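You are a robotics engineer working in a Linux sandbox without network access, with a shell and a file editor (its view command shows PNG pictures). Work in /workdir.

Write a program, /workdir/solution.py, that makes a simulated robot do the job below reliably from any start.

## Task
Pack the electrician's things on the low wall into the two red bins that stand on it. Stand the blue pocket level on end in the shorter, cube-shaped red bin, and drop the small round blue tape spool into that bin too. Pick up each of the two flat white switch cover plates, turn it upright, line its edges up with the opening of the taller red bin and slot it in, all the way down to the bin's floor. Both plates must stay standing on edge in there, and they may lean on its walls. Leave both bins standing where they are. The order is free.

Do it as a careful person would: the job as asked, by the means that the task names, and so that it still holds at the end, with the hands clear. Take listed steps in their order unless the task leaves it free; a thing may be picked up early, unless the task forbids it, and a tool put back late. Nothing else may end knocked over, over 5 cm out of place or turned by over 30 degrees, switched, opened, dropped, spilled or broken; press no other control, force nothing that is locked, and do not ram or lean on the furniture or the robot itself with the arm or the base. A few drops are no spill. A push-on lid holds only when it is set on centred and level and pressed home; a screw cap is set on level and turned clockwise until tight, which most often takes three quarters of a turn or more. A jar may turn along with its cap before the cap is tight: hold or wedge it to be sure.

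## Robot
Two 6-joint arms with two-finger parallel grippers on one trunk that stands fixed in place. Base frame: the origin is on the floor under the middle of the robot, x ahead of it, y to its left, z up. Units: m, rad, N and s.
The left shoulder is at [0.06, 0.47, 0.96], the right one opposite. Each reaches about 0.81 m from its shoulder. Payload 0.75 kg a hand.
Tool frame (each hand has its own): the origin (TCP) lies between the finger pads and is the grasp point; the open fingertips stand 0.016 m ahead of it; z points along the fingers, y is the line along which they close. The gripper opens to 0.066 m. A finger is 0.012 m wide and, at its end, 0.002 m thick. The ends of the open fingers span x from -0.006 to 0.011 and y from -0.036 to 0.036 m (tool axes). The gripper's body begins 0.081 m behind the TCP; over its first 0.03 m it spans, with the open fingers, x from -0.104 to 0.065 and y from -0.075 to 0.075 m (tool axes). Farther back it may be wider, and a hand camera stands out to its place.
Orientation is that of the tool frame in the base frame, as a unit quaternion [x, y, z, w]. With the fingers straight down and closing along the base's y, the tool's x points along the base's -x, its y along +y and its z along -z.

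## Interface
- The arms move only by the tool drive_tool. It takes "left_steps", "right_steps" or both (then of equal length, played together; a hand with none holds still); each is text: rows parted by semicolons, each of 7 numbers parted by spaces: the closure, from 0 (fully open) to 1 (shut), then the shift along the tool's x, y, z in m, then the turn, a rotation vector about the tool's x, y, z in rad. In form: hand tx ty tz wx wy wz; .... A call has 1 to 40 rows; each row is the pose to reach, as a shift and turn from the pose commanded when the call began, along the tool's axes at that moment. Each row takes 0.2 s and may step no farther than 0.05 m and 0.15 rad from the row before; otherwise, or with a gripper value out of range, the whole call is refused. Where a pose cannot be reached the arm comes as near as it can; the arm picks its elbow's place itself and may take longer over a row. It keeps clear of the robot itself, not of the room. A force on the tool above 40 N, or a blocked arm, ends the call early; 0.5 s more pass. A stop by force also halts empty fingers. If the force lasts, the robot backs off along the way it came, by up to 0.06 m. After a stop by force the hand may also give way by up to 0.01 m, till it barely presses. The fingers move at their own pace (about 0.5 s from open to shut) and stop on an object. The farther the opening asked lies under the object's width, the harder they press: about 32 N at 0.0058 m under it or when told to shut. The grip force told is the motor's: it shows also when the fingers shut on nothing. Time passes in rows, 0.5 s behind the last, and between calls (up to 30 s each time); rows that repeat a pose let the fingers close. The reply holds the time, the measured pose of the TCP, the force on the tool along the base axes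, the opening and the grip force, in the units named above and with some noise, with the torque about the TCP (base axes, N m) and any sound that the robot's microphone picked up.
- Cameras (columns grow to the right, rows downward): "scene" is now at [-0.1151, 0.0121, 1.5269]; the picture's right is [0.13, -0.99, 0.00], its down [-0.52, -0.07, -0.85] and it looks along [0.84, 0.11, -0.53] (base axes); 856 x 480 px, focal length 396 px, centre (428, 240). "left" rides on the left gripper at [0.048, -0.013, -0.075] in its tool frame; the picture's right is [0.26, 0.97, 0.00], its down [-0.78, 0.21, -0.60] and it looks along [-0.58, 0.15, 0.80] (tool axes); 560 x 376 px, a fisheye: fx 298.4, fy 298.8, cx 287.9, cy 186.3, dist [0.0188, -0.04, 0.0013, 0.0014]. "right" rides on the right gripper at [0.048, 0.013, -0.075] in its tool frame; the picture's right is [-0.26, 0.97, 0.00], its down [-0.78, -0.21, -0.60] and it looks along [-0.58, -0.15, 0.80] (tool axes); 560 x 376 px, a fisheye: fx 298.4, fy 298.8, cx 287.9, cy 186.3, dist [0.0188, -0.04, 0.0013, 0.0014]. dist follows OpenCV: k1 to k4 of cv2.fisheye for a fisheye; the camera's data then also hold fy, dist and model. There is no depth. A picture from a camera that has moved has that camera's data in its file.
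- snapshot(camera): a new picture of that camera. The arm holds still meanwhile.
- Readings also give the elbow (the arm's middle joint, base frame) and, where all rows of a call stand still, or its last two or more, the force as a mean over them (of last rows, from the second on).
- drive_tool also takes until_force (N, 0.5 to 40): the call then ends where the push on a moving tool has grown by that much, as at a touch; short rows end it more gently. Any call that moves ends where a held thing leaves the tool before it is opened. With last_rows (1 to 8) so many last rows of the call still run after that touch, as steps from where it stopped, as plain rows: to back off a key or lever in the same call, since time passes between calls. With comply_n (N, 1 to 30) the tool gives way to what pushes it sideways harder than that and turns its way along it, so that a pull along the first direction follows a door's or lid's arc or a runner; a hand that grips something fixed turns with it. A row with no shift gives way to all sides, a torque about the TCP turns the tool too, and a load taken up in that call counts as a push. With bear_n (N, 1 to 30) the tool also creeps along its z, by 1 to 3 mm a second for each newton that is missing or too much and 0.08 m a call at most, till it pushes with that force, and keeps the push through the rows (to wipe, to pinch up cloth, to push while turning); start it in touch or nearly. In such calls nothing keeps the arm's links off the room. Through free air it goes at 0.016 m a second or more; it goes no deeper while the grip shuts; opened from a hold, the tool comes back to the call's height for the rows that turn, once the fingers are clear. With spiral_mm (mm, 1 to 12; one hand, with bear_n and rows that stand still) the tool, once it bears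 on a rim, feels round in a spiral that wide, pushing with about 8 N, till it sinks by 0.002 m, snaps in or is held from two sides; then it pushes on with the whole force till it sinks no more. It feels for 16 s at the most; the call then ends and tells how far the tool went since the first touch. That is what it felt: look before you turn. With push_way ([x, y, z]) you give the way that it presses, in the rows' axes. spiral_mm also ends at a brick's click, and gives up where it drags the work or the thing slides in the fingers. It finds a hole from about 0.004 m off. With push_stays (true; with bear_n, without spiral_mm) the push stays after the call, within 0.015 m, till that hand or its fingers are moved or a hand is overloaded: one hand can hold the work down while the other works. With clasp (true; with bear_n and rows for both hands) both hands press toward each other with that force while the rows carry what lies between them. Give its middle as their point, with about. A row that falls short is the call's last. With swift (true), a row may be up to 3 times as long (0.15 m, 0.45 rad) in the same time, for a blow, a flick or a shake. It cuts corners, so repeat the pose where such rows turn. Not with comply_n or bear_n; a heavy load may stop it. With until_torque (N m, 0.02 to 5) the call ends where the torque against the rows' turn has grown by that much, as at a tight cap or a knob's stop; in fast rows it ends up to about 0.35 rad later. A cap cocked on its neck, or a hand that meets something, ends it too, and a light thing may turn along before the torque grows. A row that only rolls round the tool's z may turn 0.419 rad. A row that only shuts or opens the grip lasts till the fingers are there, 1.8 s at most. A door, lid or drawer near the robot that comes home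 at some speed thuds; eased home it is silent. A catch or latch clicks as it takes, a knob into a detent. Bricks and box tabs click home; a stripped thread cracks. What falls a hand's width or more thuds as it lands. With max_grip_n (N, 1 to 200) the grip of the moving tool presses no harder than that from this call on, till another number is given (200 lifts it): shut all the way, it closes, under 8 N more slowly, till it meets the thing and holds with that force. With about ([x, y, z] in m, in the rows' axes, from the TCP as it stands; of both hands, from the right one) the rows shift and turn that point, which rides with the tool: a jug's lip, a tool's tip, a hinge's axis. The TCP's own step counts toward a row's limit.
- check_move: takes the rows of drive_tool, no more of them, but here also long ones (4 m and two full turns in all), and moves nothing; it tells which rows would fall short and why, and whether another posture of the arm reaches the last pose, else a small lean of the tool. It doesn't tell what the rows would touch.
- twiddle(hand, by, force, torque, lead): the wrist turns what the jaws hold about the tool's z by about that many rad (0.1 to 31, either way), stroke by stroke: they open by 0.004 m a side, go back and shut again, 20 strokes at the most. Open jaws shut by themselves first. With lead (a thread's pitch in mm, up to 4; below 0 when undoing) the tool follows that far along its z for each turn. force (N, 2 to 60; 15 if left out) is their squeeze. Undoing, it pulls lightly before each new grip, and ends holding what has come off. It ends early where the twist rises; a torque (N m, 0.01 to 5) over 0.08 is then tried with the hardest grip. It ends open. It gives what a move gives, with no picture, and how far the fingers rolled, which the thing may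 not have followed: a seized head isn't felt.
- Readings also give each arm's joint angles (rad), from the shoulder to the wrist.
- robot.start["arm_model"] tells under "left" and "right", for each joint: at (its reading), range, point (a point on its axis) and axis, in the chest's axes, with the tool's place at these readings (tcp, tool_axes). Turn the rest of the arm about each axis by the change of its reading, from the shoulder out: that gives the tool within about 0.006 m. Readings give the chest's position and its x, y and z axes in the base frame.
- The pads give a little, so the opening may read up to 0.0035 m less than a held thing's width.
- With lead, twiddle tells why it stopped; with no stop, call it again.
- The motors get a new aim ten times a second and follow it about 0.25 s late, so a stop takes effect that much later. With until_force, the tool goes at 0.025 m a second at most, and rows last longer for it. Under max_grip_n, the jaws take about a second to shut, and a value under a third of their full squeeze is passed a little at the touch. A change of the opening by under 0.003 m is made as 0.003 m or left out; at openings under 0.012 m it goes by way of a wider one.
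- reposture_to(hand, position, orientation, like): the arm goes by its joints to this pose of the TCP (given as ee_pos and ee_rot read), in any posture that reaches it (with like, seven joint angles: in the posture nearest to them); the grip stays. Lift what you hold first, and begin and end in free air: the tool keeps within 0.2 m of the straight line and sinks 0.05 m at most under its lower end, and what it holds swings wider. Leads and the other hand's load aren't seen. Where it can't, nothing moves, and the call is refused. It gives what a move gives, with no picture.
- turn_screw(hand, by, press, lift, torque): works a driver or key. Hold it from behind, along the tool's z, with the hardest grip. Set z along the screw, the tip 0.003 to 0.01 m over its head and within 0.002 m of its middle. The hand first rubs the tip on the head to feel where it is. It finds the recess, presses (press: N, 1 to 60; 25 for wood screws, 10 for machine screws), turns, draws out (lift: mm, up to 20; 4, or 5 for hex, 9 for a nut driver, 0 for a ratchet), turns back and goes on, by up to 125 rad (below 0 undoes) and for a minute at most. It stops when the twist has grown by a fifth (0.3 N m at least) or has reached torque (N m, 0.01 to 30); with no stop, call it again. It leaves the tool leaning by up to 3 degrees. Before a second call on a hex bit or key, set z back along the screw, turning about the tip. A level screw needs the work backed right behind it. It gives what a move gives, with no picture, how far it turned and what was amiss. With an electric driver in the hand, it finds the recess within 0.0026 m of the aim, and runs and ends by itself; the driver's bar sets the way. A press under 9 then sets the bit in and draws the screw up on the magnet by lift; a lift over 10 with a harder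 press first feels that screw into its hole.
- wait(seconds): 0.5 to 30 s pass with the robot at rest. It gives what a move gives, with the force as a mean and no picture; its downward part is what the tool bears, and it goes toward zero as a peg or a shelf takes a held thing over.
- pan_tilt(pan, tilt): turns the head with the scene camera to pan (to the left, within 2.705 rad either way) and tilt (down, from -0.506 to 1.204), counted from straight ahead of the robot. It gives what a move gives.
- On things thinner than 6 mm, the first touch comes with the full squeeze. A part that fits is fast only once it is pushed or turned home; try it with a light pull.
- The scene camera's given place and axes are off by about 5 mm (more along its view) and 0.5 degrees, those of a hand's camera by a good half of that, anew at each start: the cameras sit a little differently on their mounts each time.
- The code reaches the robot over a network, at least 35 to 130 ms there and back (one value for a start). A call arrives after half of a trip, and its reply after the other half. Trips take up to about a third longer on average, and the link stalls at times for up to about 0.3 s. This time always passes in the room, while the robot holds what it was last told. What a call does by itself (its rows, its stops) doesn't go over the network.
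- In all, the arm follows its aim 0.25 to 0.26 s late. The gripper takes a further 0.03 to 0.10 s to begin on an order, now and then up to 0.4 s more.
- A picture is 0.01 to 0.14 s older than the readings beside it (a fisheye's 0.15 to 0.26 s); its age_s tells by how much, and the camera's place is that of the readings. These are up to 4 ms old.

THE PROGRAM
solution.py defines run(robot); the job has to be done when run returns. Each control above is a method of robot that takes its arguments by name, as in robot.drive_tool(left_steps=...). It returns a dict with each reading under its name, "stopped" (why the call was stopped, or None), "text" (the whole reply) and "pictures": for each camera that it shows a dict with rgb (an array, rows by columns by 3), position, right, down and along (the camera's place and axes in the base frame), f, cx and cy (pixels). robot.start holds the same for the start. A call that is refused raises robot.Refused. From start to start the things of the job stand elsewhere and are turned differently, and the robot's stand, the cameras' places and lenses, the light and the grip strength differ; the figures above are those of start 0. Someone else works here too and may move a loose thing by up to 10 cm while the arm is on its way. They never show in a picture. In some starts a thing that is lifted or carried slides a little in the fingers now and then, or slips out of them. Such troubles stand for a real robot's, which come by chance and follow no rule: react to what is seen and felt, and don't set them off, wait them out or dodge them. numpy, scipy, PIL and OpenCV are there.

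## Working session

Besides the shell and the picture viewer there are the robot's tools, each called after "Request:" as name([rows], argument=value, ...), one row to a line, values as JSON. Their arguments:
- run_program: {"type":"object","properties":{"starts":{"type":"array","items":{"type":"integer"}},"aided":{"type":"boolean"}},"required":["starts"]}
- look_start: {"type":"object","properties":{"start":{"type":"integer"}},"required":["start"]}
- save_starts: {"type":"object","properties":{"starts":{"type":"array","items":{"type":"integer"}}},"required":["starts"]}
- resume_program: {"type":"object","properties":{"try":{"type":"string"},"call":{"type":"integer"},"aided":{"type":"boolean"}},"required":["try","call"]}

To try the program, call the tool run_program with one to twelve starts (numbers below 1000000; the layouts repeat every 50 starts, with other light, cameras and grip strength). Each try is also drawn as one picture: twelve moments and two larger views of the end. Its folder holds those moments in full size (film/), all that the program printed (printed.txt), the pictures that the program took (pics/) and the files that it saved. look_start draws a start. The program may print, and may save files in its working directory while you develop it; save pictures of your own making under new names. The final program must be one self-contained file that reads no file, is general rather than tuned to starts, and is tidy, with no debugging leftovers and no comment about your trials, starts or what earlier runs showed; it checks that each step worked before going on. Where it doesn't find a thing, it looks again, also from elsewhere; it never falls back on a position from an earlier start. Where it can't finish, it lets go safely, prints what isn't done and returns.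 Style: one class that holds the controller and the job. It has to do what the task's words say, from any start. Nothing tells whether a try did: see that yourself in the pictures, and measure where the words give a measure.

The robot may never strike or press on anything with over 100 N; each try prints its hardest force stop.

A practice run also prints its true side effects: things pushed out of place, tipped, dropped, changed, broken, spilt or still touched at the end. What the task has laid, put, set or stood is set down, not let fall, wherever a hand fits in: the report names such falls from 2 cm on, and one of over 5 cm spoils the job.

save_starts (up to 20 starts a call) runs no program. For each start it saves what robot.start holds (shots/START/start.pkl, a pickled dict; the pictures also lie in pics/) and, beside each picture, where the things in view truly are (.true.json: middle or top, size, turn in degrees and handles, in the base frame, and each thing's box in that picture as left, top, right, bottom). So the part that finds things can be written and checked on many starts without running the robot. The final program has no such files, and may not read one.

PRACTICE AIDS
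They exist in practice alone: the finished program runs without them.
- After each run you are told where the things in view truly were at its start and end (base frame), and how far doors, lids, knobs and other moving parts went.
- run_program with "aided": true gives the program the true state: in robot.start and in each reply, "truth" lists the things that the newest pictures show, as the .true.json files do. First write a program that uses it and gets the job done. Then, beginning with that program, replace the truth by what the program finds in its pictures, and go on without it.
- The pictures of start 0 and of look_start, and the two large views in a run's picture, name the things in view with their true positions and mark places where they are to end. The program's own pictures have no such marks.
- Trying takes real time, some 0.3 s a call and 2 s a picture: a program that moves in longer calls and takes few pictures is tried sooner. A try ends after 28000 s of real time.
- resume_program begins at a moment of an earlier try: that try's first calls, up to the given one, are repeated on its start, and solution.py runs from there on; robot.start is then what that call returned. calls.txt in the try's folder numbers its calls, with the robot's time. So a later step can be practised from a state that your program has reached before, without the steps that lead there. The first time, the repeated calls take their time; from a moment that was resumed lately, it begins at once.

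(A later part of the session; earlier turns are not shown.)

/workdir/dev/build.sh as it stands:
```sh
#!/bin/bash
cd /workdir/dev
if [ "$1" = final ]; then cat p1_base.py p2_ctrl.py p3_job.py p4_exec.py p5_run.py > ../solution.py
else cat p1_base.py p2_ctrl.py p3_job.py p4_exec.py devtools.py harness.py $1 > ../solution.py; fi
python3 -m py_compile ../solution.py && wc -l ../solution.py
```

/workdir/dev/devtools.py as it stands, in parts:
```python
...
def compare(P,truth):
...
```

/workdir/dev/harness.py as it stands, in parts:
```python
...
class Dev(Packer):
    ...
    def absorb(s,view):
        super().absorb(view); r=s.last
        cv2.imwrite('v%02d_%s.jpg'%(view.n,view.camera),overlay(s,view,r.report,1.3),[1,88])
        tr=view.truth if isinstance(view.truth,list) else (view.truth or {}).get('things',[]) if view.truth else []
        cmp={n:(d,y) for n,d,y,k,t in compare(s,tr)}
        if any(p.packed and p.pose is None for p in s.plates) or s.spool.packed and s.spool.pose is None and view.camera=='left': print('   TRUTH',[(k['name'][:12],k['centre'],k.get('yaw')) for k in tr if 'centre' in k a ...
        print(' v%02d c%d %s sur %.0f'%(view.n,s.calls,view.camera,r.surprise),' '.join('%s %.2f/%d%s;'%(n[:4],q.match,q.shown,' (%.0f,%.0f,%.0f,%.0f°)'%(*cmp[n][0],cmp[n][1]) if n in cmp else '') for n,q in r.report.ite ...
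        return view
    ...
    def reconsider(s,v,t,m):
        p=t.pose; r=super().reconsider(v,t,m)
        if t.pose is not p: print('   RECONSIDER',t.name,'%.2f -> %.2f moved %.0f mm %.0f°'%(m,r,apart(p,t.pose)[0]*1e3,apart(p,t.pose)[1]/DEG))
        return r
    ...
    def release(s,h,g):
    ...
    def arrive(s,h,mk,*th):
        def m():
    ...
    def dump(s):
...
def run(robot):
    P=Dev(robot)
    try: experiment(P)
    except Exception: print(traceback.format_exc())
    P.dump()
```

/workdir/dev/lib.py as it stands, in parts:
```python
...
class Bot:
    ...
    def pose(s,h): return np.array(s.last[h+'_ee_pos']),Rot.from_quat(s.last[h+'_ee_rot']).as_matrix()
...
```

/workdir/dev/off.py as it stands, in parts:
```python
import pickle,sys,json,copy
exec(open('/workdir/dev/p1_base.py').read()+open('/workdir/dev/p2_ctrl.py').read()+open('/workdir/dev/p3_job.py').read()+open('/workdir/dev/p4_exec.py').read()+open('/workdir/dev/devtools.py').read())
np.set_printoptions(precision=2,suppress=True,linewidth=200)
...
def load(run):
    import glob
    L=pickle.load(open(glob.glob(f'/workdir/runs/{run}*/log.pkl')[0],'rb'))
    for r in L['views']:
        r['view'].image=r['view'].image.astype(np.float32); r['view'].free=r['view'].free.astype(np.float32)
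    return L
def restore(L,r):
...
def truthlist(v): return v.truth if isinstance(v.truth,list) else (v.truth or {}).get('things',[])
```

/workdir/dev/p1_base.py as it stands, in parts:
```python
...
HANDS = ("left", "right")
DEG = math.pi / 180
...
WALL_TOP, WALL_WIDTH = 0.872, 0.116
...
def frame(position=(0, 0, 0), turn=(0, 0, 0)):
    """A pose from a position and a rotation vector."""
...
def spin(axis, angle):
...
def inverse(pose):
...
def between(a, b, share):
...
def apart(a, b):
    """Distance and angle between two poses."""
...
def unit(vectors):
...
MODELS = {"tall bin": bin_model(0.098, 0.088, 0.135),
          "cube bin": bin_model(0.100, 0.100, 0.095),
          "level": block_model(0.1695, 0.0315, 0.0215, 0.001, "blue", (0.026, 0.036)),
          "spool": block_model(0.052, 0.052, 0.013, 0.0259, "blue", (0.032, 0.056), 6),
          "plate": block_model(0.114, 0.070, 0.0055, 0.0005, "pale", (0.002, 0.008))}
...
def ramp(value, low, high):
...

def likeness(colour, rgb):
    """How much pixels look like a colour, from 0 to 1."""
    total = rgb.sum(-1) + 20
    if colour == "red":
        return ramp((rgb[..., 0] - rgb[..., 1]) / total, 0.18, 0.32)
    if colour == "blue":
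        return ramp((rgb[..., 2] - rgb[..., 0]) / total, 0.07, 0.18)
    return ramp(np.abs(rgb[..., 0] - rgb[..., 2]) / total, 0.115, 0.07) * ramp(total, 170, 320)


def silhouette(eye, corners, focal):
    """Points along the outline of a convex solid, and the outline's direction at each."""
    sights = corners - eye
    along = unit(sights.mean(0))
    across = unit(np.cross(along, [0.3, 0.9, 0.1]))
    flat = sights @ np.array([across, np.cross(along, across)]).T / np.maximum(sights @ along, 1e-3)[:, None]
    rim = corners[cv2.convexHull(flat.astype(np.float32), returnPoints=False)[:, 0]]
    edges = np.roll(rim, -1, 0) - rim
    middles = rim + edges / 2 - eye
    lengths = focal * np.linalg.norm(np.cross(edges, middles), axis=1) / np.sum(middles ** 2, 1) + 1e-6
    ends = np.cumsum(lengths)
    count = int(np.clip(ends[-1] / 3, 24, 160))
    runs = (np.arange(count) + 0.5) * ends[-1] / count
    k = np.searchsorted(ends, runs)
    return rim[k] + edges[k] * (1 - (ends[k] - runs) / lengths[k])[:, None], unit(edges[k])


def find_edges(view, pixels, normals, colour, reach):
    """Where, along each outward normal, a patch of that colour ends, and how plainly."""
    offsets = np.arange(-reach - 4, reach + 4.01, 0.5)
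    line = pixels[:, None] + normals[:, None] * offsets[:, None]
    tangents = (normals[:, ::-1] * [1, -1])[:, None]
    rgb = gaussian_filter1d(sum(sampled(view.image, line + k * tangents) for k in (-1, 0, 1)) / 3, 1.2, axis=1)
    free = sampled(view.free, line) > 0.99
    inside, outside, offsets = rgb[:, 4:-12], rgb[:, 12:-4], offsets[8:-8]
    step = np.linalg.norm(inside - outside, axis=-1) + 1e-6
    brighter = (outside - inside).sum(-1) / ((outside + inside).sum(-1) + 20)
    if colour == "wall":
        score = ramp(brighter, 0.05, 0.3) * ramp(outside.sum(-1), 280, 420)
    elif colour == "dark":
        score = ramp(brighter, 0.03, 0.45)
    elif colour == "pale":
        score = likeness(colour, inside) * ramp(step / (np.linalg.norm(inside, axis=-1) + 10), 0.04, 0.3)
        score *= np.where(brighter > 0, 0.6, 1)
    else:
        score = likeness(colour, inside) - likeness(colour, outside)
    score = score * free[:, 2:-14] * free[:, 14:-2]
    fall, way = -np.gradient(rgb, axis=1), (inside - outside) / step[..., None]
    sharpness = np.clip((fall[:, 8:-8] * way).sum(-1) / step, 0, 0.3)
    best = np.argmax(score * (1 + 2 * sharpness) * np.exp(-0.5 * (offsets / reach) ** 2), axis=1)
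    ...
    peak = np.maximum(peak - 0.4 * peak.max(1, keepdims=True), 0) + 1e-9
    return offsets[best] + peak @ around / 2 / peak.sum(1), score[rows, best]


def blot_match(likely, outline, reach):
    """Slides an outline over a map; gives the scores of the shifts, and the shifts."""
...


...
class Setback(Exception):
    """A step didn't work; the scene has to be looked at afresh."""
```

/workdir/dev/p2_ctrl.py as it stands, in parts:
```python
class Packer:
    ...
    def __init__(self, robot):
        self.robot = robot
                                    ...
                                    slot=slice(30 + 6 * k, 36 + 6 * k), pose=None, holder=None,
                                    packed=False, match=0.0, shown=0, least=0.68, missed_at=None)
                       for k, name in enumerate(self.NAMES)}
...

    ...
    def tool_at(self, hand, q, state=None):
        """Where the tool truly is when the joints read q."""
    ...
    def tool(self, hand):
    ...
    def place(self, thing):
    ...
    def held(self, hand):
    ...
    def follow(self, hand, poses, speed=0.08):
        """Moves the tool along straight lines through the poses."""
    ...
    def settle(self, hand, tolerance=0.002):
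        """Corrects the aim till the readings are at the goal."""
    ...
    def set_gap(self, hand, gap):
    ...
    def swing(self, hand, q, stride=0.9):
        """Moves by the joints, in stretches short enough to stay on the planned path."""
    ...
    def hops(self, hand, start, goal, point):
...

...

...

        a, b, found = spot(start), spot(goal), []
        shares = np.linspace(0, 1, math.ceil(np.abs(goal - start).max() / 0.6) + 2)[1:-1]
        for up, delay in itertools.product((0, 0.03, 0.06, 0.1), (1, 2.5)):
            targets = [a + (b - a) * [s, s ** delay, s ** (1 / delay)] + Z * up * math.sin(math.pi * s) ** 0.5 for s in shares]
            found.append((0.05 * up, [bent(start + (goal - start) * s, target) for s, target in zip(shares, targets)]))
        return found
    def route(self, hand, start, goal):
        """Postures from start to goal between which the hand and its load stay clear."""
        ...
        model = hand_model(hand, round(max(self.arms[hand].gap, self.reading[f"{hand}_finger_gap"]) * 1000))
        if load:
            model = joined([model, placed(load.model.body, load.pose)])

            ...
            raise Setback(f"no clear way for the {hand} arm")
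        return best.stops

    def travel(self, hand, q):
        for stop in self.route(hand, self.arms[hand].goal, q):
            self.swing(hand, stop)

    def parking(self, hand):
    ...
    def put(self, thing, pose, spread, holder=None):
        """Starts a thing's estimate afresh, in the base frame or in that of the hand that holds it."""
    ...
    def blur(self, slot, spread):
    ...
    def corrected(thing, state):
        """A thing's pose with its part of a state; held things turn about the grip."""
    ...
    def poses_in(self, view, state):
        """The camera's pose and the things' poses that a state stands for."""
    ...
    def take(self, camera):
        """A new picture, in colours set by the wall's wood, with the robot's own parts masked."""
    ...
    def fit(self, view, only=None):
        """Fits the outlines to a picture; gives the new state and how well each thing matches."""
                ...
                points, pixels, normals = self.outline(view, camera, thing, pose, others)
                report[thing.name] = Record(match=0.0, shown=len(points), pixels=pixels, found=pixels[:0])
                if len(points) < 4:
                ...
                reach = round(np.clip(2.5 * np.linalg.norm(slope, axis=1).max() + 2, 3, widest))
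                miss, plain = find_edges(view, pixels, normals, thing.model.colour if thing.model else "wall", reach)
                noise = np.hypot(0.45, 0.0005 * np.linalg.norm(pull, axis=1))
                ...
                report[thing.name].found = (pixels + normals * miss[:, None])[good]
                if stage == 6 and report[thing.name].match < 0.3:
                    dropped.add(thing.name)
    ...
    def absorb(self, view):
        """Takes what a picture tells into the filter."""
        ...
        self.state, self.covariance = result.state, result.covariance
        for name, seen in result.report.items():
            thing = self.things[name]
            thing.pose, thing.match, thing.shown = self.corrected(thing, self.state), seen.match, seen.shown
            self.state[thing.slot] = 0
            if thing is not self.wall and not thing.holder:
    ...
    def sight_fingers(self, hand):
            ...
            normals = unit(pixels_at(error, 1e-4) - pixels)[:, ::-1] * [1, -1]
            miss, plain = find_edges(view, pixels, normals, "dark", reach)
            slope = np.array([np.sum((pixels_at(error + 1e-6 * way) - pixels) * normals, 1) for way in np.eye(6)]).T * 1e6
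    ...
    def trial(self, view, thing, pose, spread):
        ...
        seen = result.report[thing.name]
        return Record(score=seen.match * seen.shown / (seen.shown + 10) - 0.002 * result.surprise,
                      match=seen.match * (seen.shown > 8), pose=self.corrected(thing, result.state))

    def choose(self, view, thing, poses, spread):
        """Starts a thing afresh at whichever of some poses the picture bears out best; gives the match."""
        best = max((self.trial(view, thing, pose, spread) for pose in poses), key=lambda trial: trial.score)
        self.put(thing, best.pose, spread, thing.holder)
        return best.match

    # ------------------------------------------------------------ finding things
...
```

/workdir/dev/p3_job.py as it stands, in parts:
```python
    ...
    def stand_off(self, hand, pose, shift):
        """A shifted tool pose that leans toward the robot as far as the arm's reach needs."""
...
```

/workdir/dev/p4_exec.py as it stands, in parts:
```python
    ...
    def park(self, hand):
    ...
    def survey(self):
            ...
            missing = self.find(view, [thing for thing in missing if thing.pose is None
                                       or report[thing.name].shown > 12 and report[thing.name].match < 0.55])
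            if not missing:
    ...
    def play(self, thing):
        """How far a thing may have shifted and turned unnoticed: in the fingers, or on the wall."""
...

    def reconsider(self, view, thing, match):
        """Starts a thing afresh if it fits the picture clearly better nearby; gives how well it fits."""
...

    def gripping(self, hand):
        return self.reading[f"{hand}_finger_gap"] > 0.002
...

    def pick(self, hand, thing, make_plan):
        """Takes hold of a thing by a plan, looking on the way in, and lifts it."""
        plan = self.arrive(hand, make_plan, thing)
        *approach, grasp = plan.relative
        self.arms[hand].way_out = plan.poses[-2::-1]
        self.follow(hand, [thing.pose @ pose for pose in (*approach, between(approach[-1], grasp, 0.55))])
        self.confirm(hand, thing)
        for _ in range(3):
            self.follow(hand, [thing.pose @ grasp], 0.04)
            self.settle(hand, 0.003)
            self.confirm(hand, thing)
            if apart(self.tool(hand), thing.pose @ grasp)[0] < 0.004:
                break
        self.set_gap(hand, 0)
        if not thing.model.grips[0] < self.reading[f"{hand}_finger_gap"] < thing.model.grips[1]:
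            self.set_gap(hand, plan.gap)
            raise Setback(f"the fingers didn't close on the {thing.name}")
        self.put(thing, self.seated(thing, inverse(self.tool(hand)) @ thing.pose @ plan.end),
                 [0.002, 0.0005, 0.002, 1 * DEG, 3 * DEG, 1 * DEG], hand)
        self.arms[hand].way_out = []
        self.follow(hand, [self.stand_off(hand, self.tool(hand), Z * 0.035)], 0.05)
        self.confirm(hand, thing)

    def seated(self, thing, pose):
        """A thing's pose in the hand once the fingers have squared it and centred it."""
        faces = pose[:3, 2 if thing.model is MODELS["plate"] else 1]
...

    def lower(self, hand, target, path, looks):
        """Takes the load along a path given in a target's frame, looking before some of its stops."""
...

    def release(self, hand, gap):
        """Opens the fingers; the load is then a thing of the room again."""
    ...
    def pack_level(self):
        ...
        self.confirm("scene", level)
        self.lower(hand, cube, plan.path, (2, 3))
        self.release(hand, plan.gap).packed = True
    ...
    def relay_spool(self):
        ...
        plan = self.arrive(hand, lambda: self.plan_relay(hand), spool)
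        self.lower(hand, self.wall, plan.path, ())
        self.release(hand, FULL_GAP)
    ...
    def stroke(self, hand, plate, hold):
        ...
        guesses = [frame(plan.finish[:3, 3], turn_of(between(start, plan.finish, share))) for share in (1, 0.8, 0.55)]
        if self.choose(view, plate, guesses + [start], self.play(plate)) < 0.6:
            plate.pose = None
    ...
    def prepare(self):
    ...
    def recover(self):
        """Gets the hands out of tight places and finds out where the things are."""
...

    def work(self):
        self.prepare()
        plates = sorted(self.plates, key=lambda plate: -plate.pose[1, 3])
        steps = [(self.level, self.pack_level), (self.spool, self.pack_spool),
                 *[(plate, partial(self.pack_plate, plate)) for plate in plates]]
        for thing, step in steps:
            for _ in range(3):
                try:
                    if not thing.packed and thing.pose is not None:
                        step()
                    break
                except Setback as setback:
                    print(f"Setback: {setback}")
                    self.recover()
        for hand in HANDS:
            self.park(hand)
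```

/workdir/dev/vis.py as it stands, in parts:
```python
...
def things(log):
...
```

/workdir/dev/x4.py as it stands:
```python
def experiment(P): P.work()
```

View /tmp/a.png

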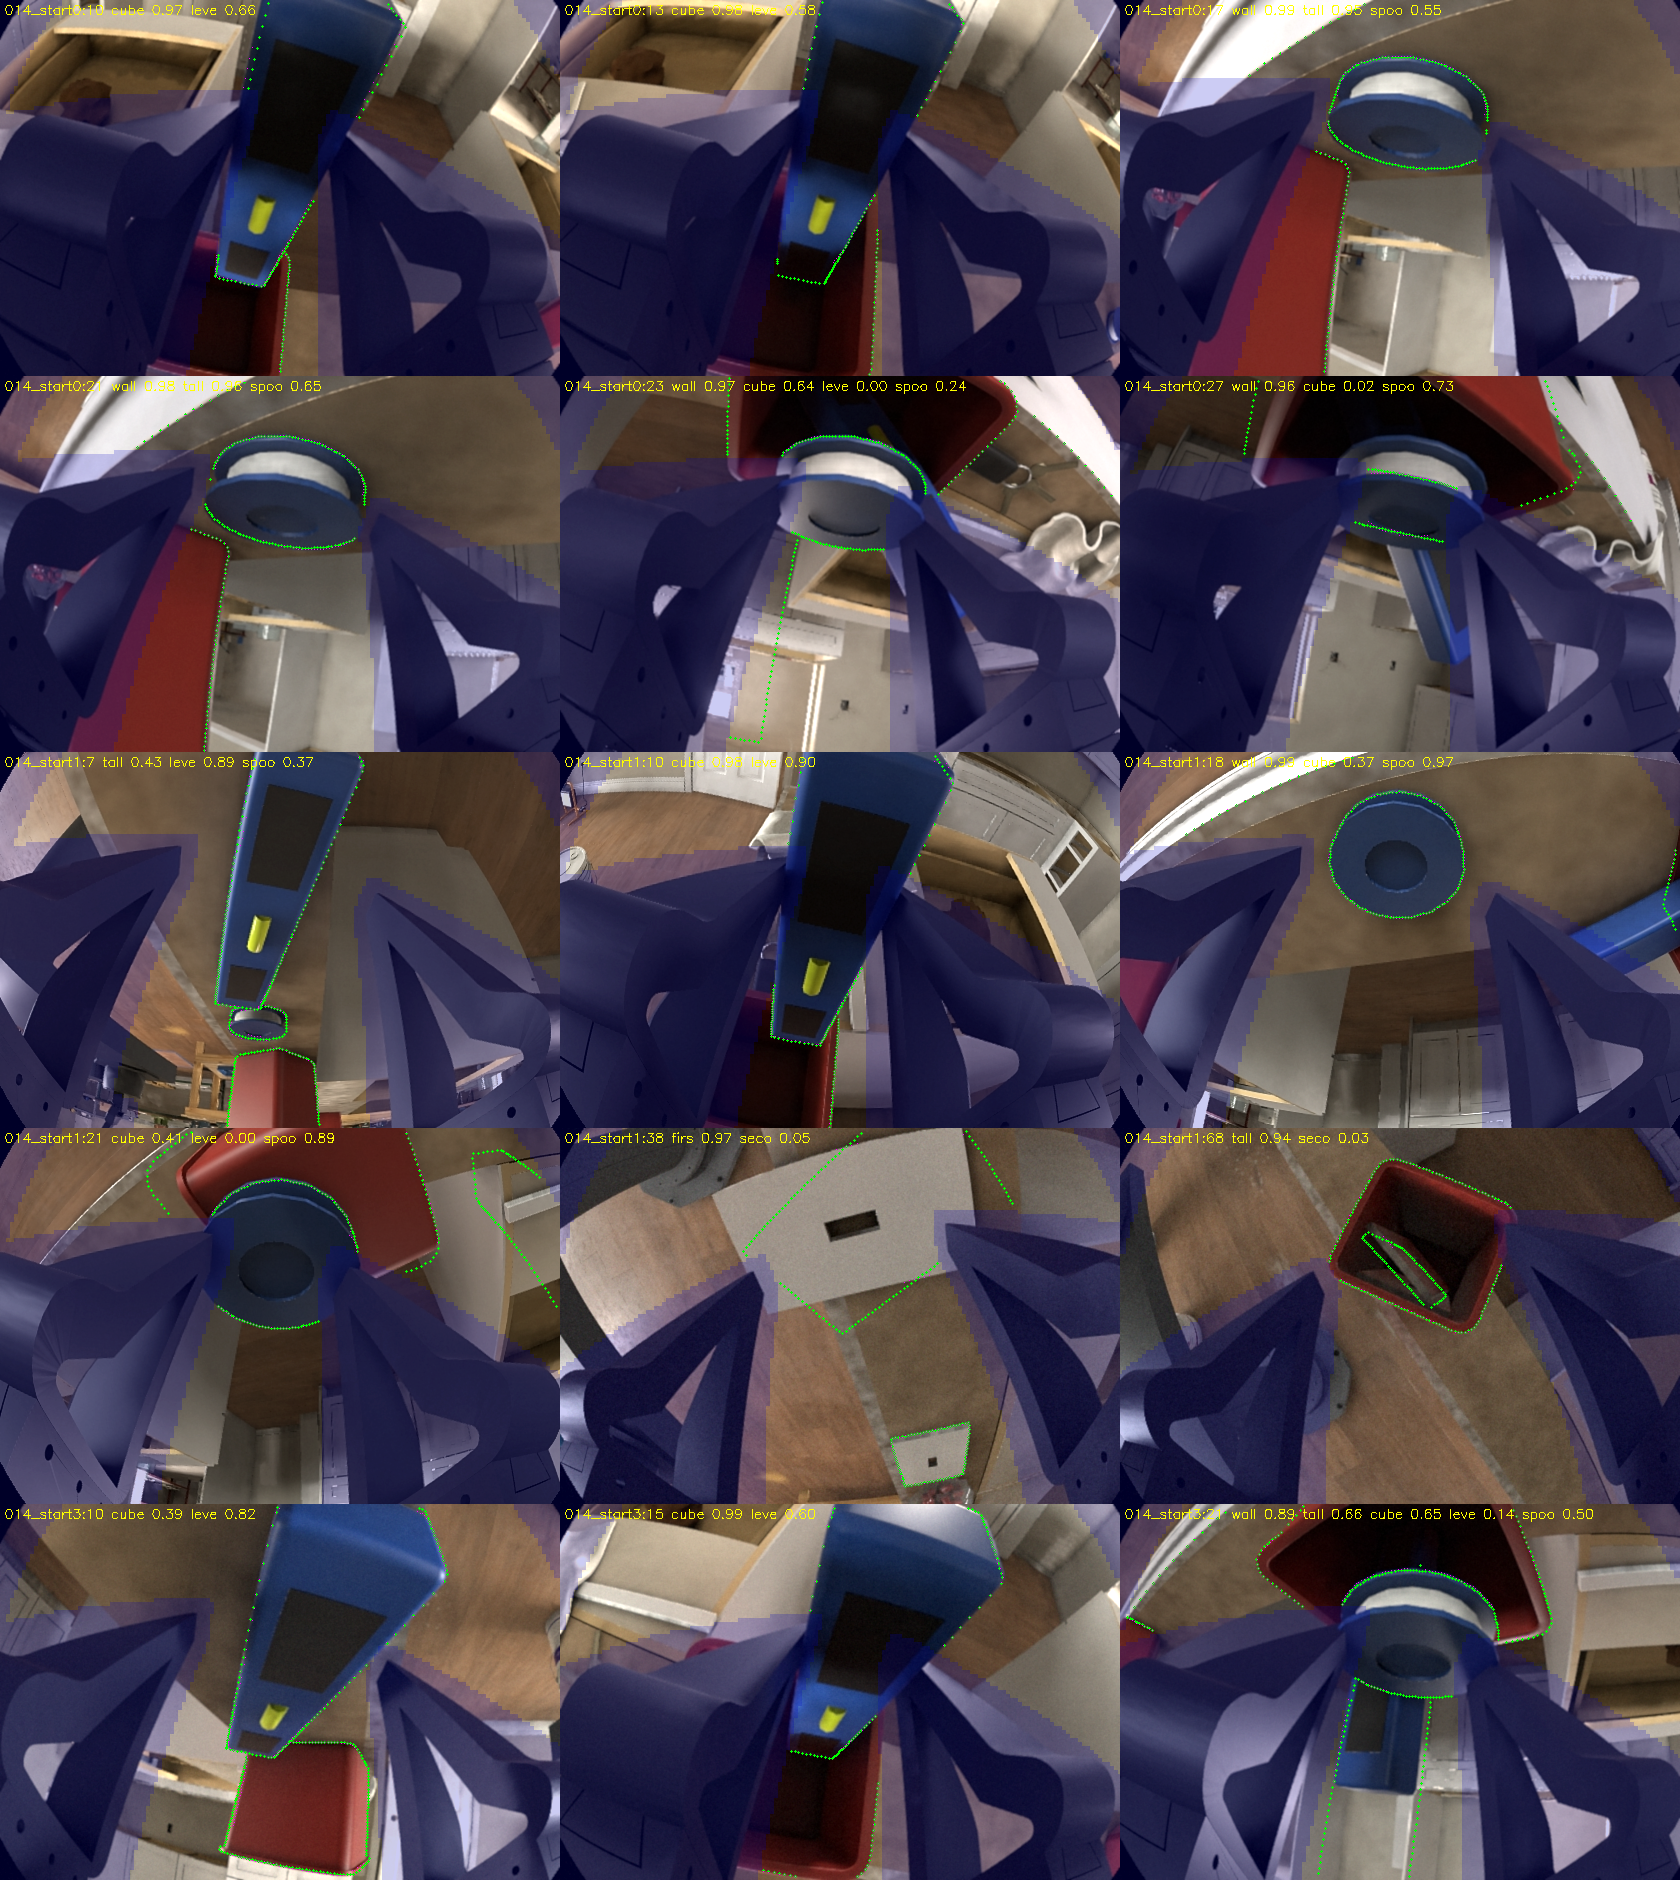

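```bash
cd /workdir/dev
sed -i "s#/workdir/runs/{run}\*/log.pkl#/workdir/runs/{run}'+('' if 'start' in run else '*')+'/log.pkl#" off.py
python3 - <<'E'
s=open('p1_base.py').read()
old=s[s.index("def likeness(colour, rgb):"):s.index("def silhouette(")]
new='''def likeness(colour, rgb):
    """How much pixels look like a colour, from 0 to 1."""
    total = rgb.sum(-1) + 20
    if colour == "red":
        return ramp((rgb[..., 0] - rgb[..., 1]) / total, 0.18, 0.32)
    if colour == "blue":
        return ramp((rgb[..., 2] - rgb[..., 0]) / total, 0.07, 0.18)
    return ramp(np.abs(rgb[..., 0] - rgb[..., 2]) / total, 0.115, 0.07) * ramp(total, 170, 320)


def tinge(colour, rgb):
    """How much of red or blue is left in pixels, also under a sheen."""
    return rgb @ np.array([1, -2, 1] if colour == "red" else [-1, 0, 1], np.float32) / (rgb.sum(-1) + 20)


'''
s=s.replace(old,new)
s=s.replace('''        score = likeness(colour, inside) - likeness(colour, outside)
''','''        within, without = tinge(colour, inside), tinge(colour, outside)
        faint = ramp(within - without, 0.02, 0.08) * ramp(within, 0.0, 0.04) * ramp(without, 0.14, 0.07)
        score = np.maximum(likeness(colour, inside) - likeness(colour, outside), 0.5 * faint * ramp(step, 6, 16))
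''')
s=s.replace('''    """Where, along each outward normal, a patch of that colour ends, and how plainly."""''','''    """Where, along each outward normal, a patch of that colour ends, how plainly, and if there is light to tell."""''')
s=s.replace('''    return offsets[best] + peak @ around / 2 / peak.sum(1), score[rows, best]
''','''    lit = inside[:, len(offsets) // 2].sum(-1) > (150 if colour == "pale" else 60)
    lit |= outside[:, len(offsets) // 2].sum(-1) > 150
    return offsets[best] + peak @ around / 2 / peak.sum(1), score[rows, best], lit
''')
open('p1_base.py','w').write(s)
s=open('p2_ctrl.py').read()
s=s.replace('miss, plain = find_edges(view, pixels, normals, "dark", reach)','miss, plain, _ = find_edges(view, pixels, normals, "dark", reach)')
old=s[s.index("                miss, plain = find_edges(view, pixels, normals, thing.model.colour"):s.index("                if stage == 6 and")]
new='''                miss, plain, lit = find_edges(view, pixels, normals, thing.model.colour if thing.model else "wall", reach)
                noise = np.hypot(0.45, 0.0005 * np.linalg.norm(pull, axis=1))
                good = plain > 0.3
                report[thing.name] = verdict(good * np.exp(-0.5 * (miss / (1.5 * noise)) ** 2), lit | good, unit(pull) @ pose[:3, :2])
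                report[thing.name].pixels, report[thing.name].found = pixels, (pixels + normals * miss[:, None])[good]
'''
s=s.replace(old,new)
s=s.replace("report[thing.name] = Record(match=0.0, shown=len(points), pixels=pixels, found=pixels[:0])","report[thing.name] = Record(match=0.0, worst=0.0, shown=0, pixels=pixels, found=pixels[:0])")
open('p2_ctrl.py','w').write(s)
s=open('p1_base.py').read()
s=s.replace('''def blot_match(''','''def verdict(agreement, telling, leverage):
    """How well an outline's telling points agree with a picture: all of them, and those that fix the worse axis."""
    match = agreement[telling].mean() if telling.any() else 0.0
    weights = ramp(np.abs(leverage[telling]), 0.15, 0.5)
    return Record(match=match, shown=int(telling.sum()),
                  worst=((agreement[telling] @ weights + 4 * match) / (weights.sum(0) + 4)).min())


def blot_match(''')
open('p1_base.py','w').write(s)
E
cat > t18.py <<'E'
# benchmark of the match measures: t18.py out run...
exec(open('off.py').read())
rng=np.random.default_rng(0); rows=[]
for run in sys.argv[2:]:
    L=load(run)
    for r in L['views']:
        v=r['view']
        if r['n']<6 or r['things']['wall'][0] is None: continue
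        P=restore(L,r); P.angles=v.joints; tr=truthlist(v); cmp={n:(d,y) for n,d,y,k,t in compare(P,tr)}
        if not cmp: continue
        rep=P.fit(v).report; cam=P.poses_in(v,P.state)[0]
        for n,(d,y) in cmp.items():
            t=P.things[n]; T=P.place(t)
            if n not in rep or rep[n].shown<13 or v.camera!='scene' and np.linalg.norm(T[:3,3]-cam[:3,3])>.26: continue
            if np.linalg.norm(d[:2])>12.5 or abs(d[2])>4 or (abs(y)>4 and not t.holder): continue
            if not t.holder and T[2,3]>WALL_TOP+t.model.size[2]/2+.01: kind='packed'
            else: kind='held' if t.holder else 'edge' if cam[2,3]<WALL_TOP+.035 else 'wall'
            rows.append((run,r['n'],v.camera=='scene',n.split()[-1],kind,'pos',rep[n].match,rep[n].worst,rep[n].shown))
            if kind=='packed' or rng.random()<.4: continue
            p=t.pose
            if t.holder: t.pose=p@frame(X*rng.choice([-1,1])*rng.uniform(.008,.03)); tag='axial'
            elif n in('level','first plate','second plate') and rng.random()<.4: t.pose=p@frame(X*rng.choice([-1,1])*rng.uniform(.015,.06)); tag='axial'
            else: t.pose=frame((rng.uniform(-.015,.015),rng.choice([-1,1])*rng.uniform(.012,.06),0))@p; tag='neg'
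            q=P.fit(v).report[n]; t.pose=p
            rows.append((run,r['n'],v.camera=='scene',n.split()[-1],kind,tag,q.match,q.worst,q.shown))
pickle.dump(rows,open(sys.argv[1],'wb'))
E
cat > t19.py <<'E'
import pickle,sys,numpy as np
np.set_printoptions(precision=2,suppress=True,linewidth=200)
rows=sum((pickle.load(open(f,'rb')) for f in sys.argv[1:]),[])
for key in sorted({r[2:6] for r in rows}):
    R=[r for r in rows if r[2:6]==key and r[8]>12]
    if not R: continue
    a=np.array([r[6:8] for r in R]); pos=key[3]=='pos'; q=[0,5,25,50] if pos else [100,95,75,50]
    w=sorted(R,key=lambda r:r[7]*(1 if pos else -1))[:3]
    print('S' if key[0] else 'H',*key[1:],len(R),'match',np.percentile(a[:,0],q),'worst',np.percentile(a[:,1],q),[r[0][-9:].replace('start','')+':%d'%r[1] for r in w])
E
time (python3 t18.py /tmp/b1 012_start2 014_start0 014_start14 & python3 t18.py /tmp/b2 014_start1 014_start3; wait); python3 t19.py /tmp/b1 /tmp/b2
```

```text
H bin edge neg 1 match [0.07 0.07 0.07 0.07] worst [0.01 0.01 0.01 0.01] ['4_14:41']
H bin edge pos 3 match [0.71 0.72 0.77 0.82] worst [0.45 0.47 0.53 0.6 ] ['4_14:40', '4_14:41', '12_2:43']
H bin wall neg 45 match [0.67 0.36 0.04 0.01] worst [0.38 0.23 0.03 0.  ] ['14_1:16', '14_1:12', '14_3:21']
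H bin wall pos 79 match [0.02 0.42 0.9  0.95] worst [0.03 0.1  0.86 0.94] ['14_0:27', '14_0:28', '4_14:25']
H level held axial 10 match [0.88 0.85 0.61 0.53] worst [0.88 0.62 0.23 0.13] ['14_0:13', '14_0:9', '14_0:10']
H level held pos 17 match [0.68 0.74 0.85 0.92] worst [0.56 0.61 0.72 0.85] ['14_1:10', '14_1:13', '14_0:10']
H level packed pos 1 match [0.87 0.87 0.87 0.87] worst [0.45 0.45 0.45 0.45] ['12_2:14']
H level wall axial 3 match [0.92 0.91 0.89 0.86] worst [0.62 0.58 0.46 0.3 ] ['4_14:8', '14_0:7', '14_1:6']
H level wall neg 7 match [0.69 0.49 0.01 0.  ] worst [0.14 0.1  0.01 0.  ] ['4_14:6', '14_3:10', '4_14:7']
H level wall pos 12 match [0.86 0.87 0.9  0.93] worst [0.63 0.74 0.86 0.89] ['4_14:6', '4_14:7', '14_0:6']
H plate edge axial 12 match [0.63 0.62 0.53 0.33] worst [0.6  0.58 0.46 0.19] ['14_3:46', '14_3:50', '14_3:56']
H plate edge neg 22 match [0.78 0.75 0.48 0.29] worst [0.78 0.5  0.3  0.14] ['14_3:60', '14_1:45', '14_3:42']
H plate edge pos 50 match [0.41 0.47 0.68 0.79] worst [0.22 0.35 0.49 0.8 ] ['12_2:43', '12_2:42', '14_1:68']
H plate held axial 19 match [0.86 0.8  0.63 0.48] worst [0.84 0.81 0.57 0.39] ['12_2:70', '14_0:42', '12_2:71']
H plate held pos 32 match [0.43 0.56 0.88 0.96] worst [0.42 0.54 0.84 0.93] ['14_1:74', '14_1:51', '14_1:47']
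H plate packed pos 1 match [1. 1. 1. 1.] worst [1. 1. 1. 1.] ['12_2:50']
H plate wall axial 27 match [0.67 0.64 0.55 0.45] worst [0.65 0.18 0.09 0.05] ['14_3:36', '12_2:41', '14_0:34']
H plate wall neg 43 match [0.52 0.29 0.05 0.01] worst [0.12 0.07 0.02 0.  ] ['4_14:60', '12_2:35', '14_0:31']
H plate wall pos 111 match [0.19 0.73 0.94 0.98] worst [0.02 0.59 0.9  0.98] ['12_2:55', '14_1:65', '12_2:41']
H spool held axial 9 match [0.37 0.31 0.19 0.07] worst [0.31 0.24 0.12 0.05] ['14_0:25', '14_3:21', '14_3:20']
H spool held pos 15 match [0.43 0.45 0.68 0.84] worst [0.25 0.3  0.68 0.85] ['14_0:23', '14_0:25', '14_3:21']
H spool wall neg 19 match [0.15 0.13 0.07 0.05] worst [0.11 0.11 0.06 0.03] ['14_0:17', '14_1:29', '14_3:19']
H spool wall pos 33 match [0.6  0.66 0.8  0.85] worst [0.63 0.67 0.79 0.84] ['14_1:30', '14_1:26', '14_1:29']
S bin wall neg 29 match [0.19 0.19 0.13 0.04] worst [0.09 0.06 0.04 0.02] ['12_2:11', '14_1:49', '12_2:47']
S bin wall pos 40 match [0.43 0.71 0.78 0.84] worst [0.25 0.67 0.75 0.85] ['14_3:43', '14_1:76', '14_1:70']
S level held axial 1 match [0.3 0.3 0.3 0.3] worst [0.12 0.12 0.12 0.12] ['14_0:11']
S level held pos 1 match [0.84 0.84 0.84 0.84] worst [0.81 0.81 0.81 0.81] ['14_0:11']
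S plate held axial 7 match [0.91 0.89 0.85 0.69] worst [0.91 0.88 0.7  0.26] ['12_2:69', '12_2:47', '4_14:44']
S plate held pos 8 match [0.87 0.89 0.92 0.96] worst [0.87 0.88 0.91 0.95] ['12_2:47', '14_0:63', '12_2:69']
S plate wall axial 15 match [0.67 0.67 0.53 0.42] worst [0.26 0.25 0.18 0.16] ['12_2:18', '12_2:22', '14_3:13']
S plate wall neg 15 match [0.64 0.57 0.21 0.09] worst [0.32 0.25 0.12 0.06] ['14_0:18', '12_2:18', '12_2:45']
S plate wall pos 55 match [0.64 0.68 0.8  0.88] worst [0.56 0.57 0.64 0.86] ['14_1:23', '14_1:27', '14_1:39']
S spool wall neg 10 match [0.11 0.11 0.1  0.07] worst [0.12 0.12 0.11 0.07] ['12_2:69', '14_1:15', '14_3:7']
S spool wall pos 13 match [0.54 0.55 0.57 0.64] worst [0.48 0.49 0.51 0.55] ['14_1:15', '14_1:11', '12_2:22']
real	1m2.776s
user	2m2.374s
sys	0m1.355s
```

```bash
cd /workdir/dev
python3 - <<'E'
s=open('p2_ctrl.py').read()
s=s.replace("packed=False, match=0.0, shown=0, least=0.68, missed_at=None)","packed=False, least=0.45, missed_at=None, lay_at=None)")
s=s.replace('''        for name, seen in result.report.items():
            thing = self.things[name]
            thing.pose, thing.match, thing.shown = self.corrected(thing, self.state), seen.match, seen.shown
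''','''        for thing in (thing for thing in self.things.values() if thing.pose is not None):
            thing.pose = self.corrected(thing, self.state)
''')
s=s.replace('''        return Record(score=seen.match * seen.shown / (seen.shown + 10) - 0.002 * result.surprise,
                      match=seen.match * (seen.shown > 8), pose=self.corrected(thing, result.state))
''','''        seen.score = seen.match * seen.shown / (seen.shown + 10) - 0.002 * result.surprise
        seen.pose = self.corrected(thing, result.state)
        return seen
''')
s=s.replace('''bears out best; gives the match."""''','''bears out best."""''').replace("        return best.match\n","        return best\n")
s=s.replace('''        for up, delay in itertools.product((0, 0.03, 0.06, 0.1), (1, 2.5)):
            targets = [a + (b - a) * [s, s ** delay, s ** (1 / delay)] + Z * up * math.sin(math.pi * s) ** 0.5 for s in shares]
''','''        for up, (sets_off, arrives) in itertools.product((0, 0.03, 0.06, 0.1), ((0, 1), (0.3, 1), (0.2, 0.75))):
            targets = [a + (b - a) * [s, ramp(s, sets_off, arrives), s ** 0.5] + Z * up * math.sin(math.pi * s) ** 0.5
                       for s in shares]
''')
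s=s.replace("math.ceil(np.abs(goal - start).max() / 0.6) + 2)[1:-1]","max(5, math.ceil(np.abs(goal - start).max() / 0.6) + 2))[1:-1]")
s=s.replace('''        if load:
            candidates = [(cost + 0.012''','''        if load and np.abs(goal - start).max() > 0.25:
            candidates = [(cost + 0.012''')
s=s.replace('''        for stop in self.route(hand, self.arms[hand].goal, q):
            self.swing(hand, stop)
''','''        for stop in self.route(hand, self.arms[hand].goal, q):
            self.swing(hand, stop)
''')
open('p2_ctrl.py','w').write(s)

s=open('p4_exec.py').read()
old=s[s.index("    def reconsider(self"):s.index("    def gripping(self")]
new='''    def reconsider(self, view, thing, seen):
        """Starts a thing afresh if it fits the picture clearly better nearby; tells whether it does."""
        pose, covariance = thing.pose, self.covariance.copy()
        guesses = [pose]
        if thing.holder:
            guesses += [pose @ frame(X * shift) for shift in (-0.015, 0.015, -0.035, 0.035)]
            guesses += [spin(Y, angle * DEG) @ pose for angle in (-15, 15, -32, 32)]
        best = self.choose(view, thing, guesses, self.play(thing))
        if best.worst > 0.65 and best.match * best.shown > 1.15 * seen.match * seen.shown:
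            return True
        thing.pose, self.covariance = pose, covariance
        return False

    def confirm(self, camera, *things, trusting=False):
        """Looks, and makes sure that the things are about where they are thought to be."""
        view = self.take(camera)
        for thing in things:
            if thing.holder and not self.gripping(thing.holder):
                raise Setback(f"the {thing.name} has slipped out of the fingers")
            if thing.holder:
                self.blur(thing.slot, np.multiply(self.play(thing), 0.2))
        report = self.fit(view).report
        for thing in things:
            seen = report[thing.name]
            if seen.shown < 13 or seen.worst > thing.least or thing.holder and (trusting or thing is self.spool):
                continue
            if not self.reconsider(view, thing, seen) and not thing.holder:
                thing.missed_at, thing.pose = thing.pose, None
                raise Setback(f"the {thing.name} isn't where it was")
        self.absorb(view)

'''
s=s.replace(old,new)
old=s[s.index("    def pick(self"):s.index("    def seated(self")]
new='''    def pick(self, hand, thing, make_plan):
        """Takes hold of a thing by a plan, looking on the way in, and lifts it."""
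        plan = self.arrive(hand, make_plan, thing)
        *approach, grasp = plan.relative
        camera = "scene" if thing.model is MODELS["plate"] else hand
        self.arms[hand].way_out = plan.poses[-2::-1]
        for stops, speed in (([*approach, between(approach[-1], grasp, 0.55)], 0.08), ([grasp], 0.04)):
            before = thing.pose
            self.follow(hand, [thing.pose @ stop for stop in stops], speed)
            self.confirm(camera, thing)
            if apart(before, thing.pose)[0] > 0.005:
                raise Setback(f"the {thing.name} has shifted")
        self.settle(hand, 0.003)
        self.set_gap(hand, 0)
        if not thing.model.grips[0] < self.reading[f"{hand}_finger_gap"] < thing.model.grips[1]:
            self.set_gap(hand, plan.gap)
            raise Setback(f"the fingers didn't close on the {thing.name}")
        thing.lay_at = thing.pose @ plan.end
        self.put(thing, self.seated(thing, inverse(self.tool(hand)) @ thing.lay_at),
                 [0.002, 0.0005, 0.002, 1 * DEG, 3 * DEG, 1 * DEG], hand)
        self.arms[hand].way_out = []
        self.follow(hand, [self.stand_off(hand, self.tool(hand), Z * 0.035)], 0.05)
        self.confirm(camera, thing)

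'''
s=s.replace(old,new)
old=s[s.index("    def lower(self"):s.index("    def release(self")]
new='''    def lower(self, hand, target, path, looks=(), feel=0.0):
        """Takes the load along a path in a target's frame, looking before some of its stops.

        With feel it goes up to that much further, till the arm falls behind its aim because
        the load stands. An arm that falls behind well before the end has met something.
        """
        load, arm = self.held(hand), self.arms[hand]
        if feel:
            path = path[:-1] + [frame(Z * height) @ path[-1] for height in np.arange(0.012, -feel - 0.001, -0.004)]
        for k, stop in enumerate(path):
            if k in looks:
                self.confirm(hand, target, load, trusting=True)
            arm.way_out.insert(0, self.tool_at(hand, arm.goal))
            goal = target.pose @ stop @ inverse(load.pose)
            self.follow(hand, [goal], 0.05)
            behind = self.tool(hand)[2, 3] - goal[2, 3]
            left = behind + stop[2, 3] - path[-1][2, 3] - feel
            print("      lower", k, round(behind * 1000, 1), round(left * 1000, 1))
            if behind > 0.007:
                self.follow(hand, [frame(Z * (behind - 0.003)) @ goal], 0.05)
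                if left > 0.025:
                    raise Setback(f"the {load.name} has met something on its way down")
            if behind > 0.0038 and left < 0.025:
                return

'''
s=s.replace(old,new)
s=s.replace("self.lower(hand, cube, plan.path, (2, 3))","self.lower(hand, cube, plan.path, (2, 3), feel=0.008)")
s=s.replace("self.lower(hand, self.wall, plan.path, ())","self.lower(hand, self.wall, plan.path)")
s=s.replace("self.play(plate)) < 0.6:","self.play(plate)).worst < 0.5:")
s=s.replace("report[thing.name].shown > 12 and report[thing.name].match < 0.55","report[thing.name].shown > 12 and report[thing.name].worst < 0.4")
old=s[s.index("    def work(self"):]
new='''    def work(self):
        self.prepare()
        plates = sorted(self.plates, key=lambda plate: -plate.pose[1, 3])
        steps = [(self.level, self.pack_level), (self.spool, self.pack_spool),
                 *[(plate, partial(self.pack_plate, plate)) for plate in plates]]
        for thing, step in steps:
            for _ in range(5):
                try:
                    if not thing.packed and thing.pose is not None:
                        step()
                    break
                except Setback as setback:
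                    print(f"Setback: {setback}")
                    self.recover()
        for hand in HANDS:
            self.park(hand)
'''
s=s.replace(old,new)
open('p4_exec.py','w').write(s)

s=open('harness.py').read()
s=s.replace("""        if t.pose is not p: print('   RECONSIDER',t.name,'%.2f -> %.2f moved %.0f mm %.0f°'%(m,r,apart(p,t.pose)[0]*1e3,apart(p,t.pose)[1]/DEG))""",
"""        print('   RECONSIDER v%d'%v.n,t.name,'%.2f/%.2f/%d'%(m.match,m.worst,m.shown),r,'moved %.0f mm %.0f°'%(apart(p,t.pose)[0]*1e3,apart(p,t.pose)[1]/DEG))""")
s=s.replace("n[:4],q.match,q.shown","n[:4],q.worst,q.shown")
s=s.replace("    P.dump()","    P.dump(); print('.'*1500)")
open('harness.py','w').write(s)
E
cat > show.sh <<'E'
#!/bin/bash
# events of a run
for d in "$@"; do echo "=== $d"; grep -E "Setback|STOP|RECONS|SOUND|Trace|Error|File|SPOOL|SLOTTED|TRUTH|release|calls|None|AUDIT|not done|LEVEL" /workdir/runs/$d/printed.txt | cut -c1-${W:-200}; done
E
chmod +x show.sh; ./build.sh x4.py
```

```text
1718 ../solution.py
```

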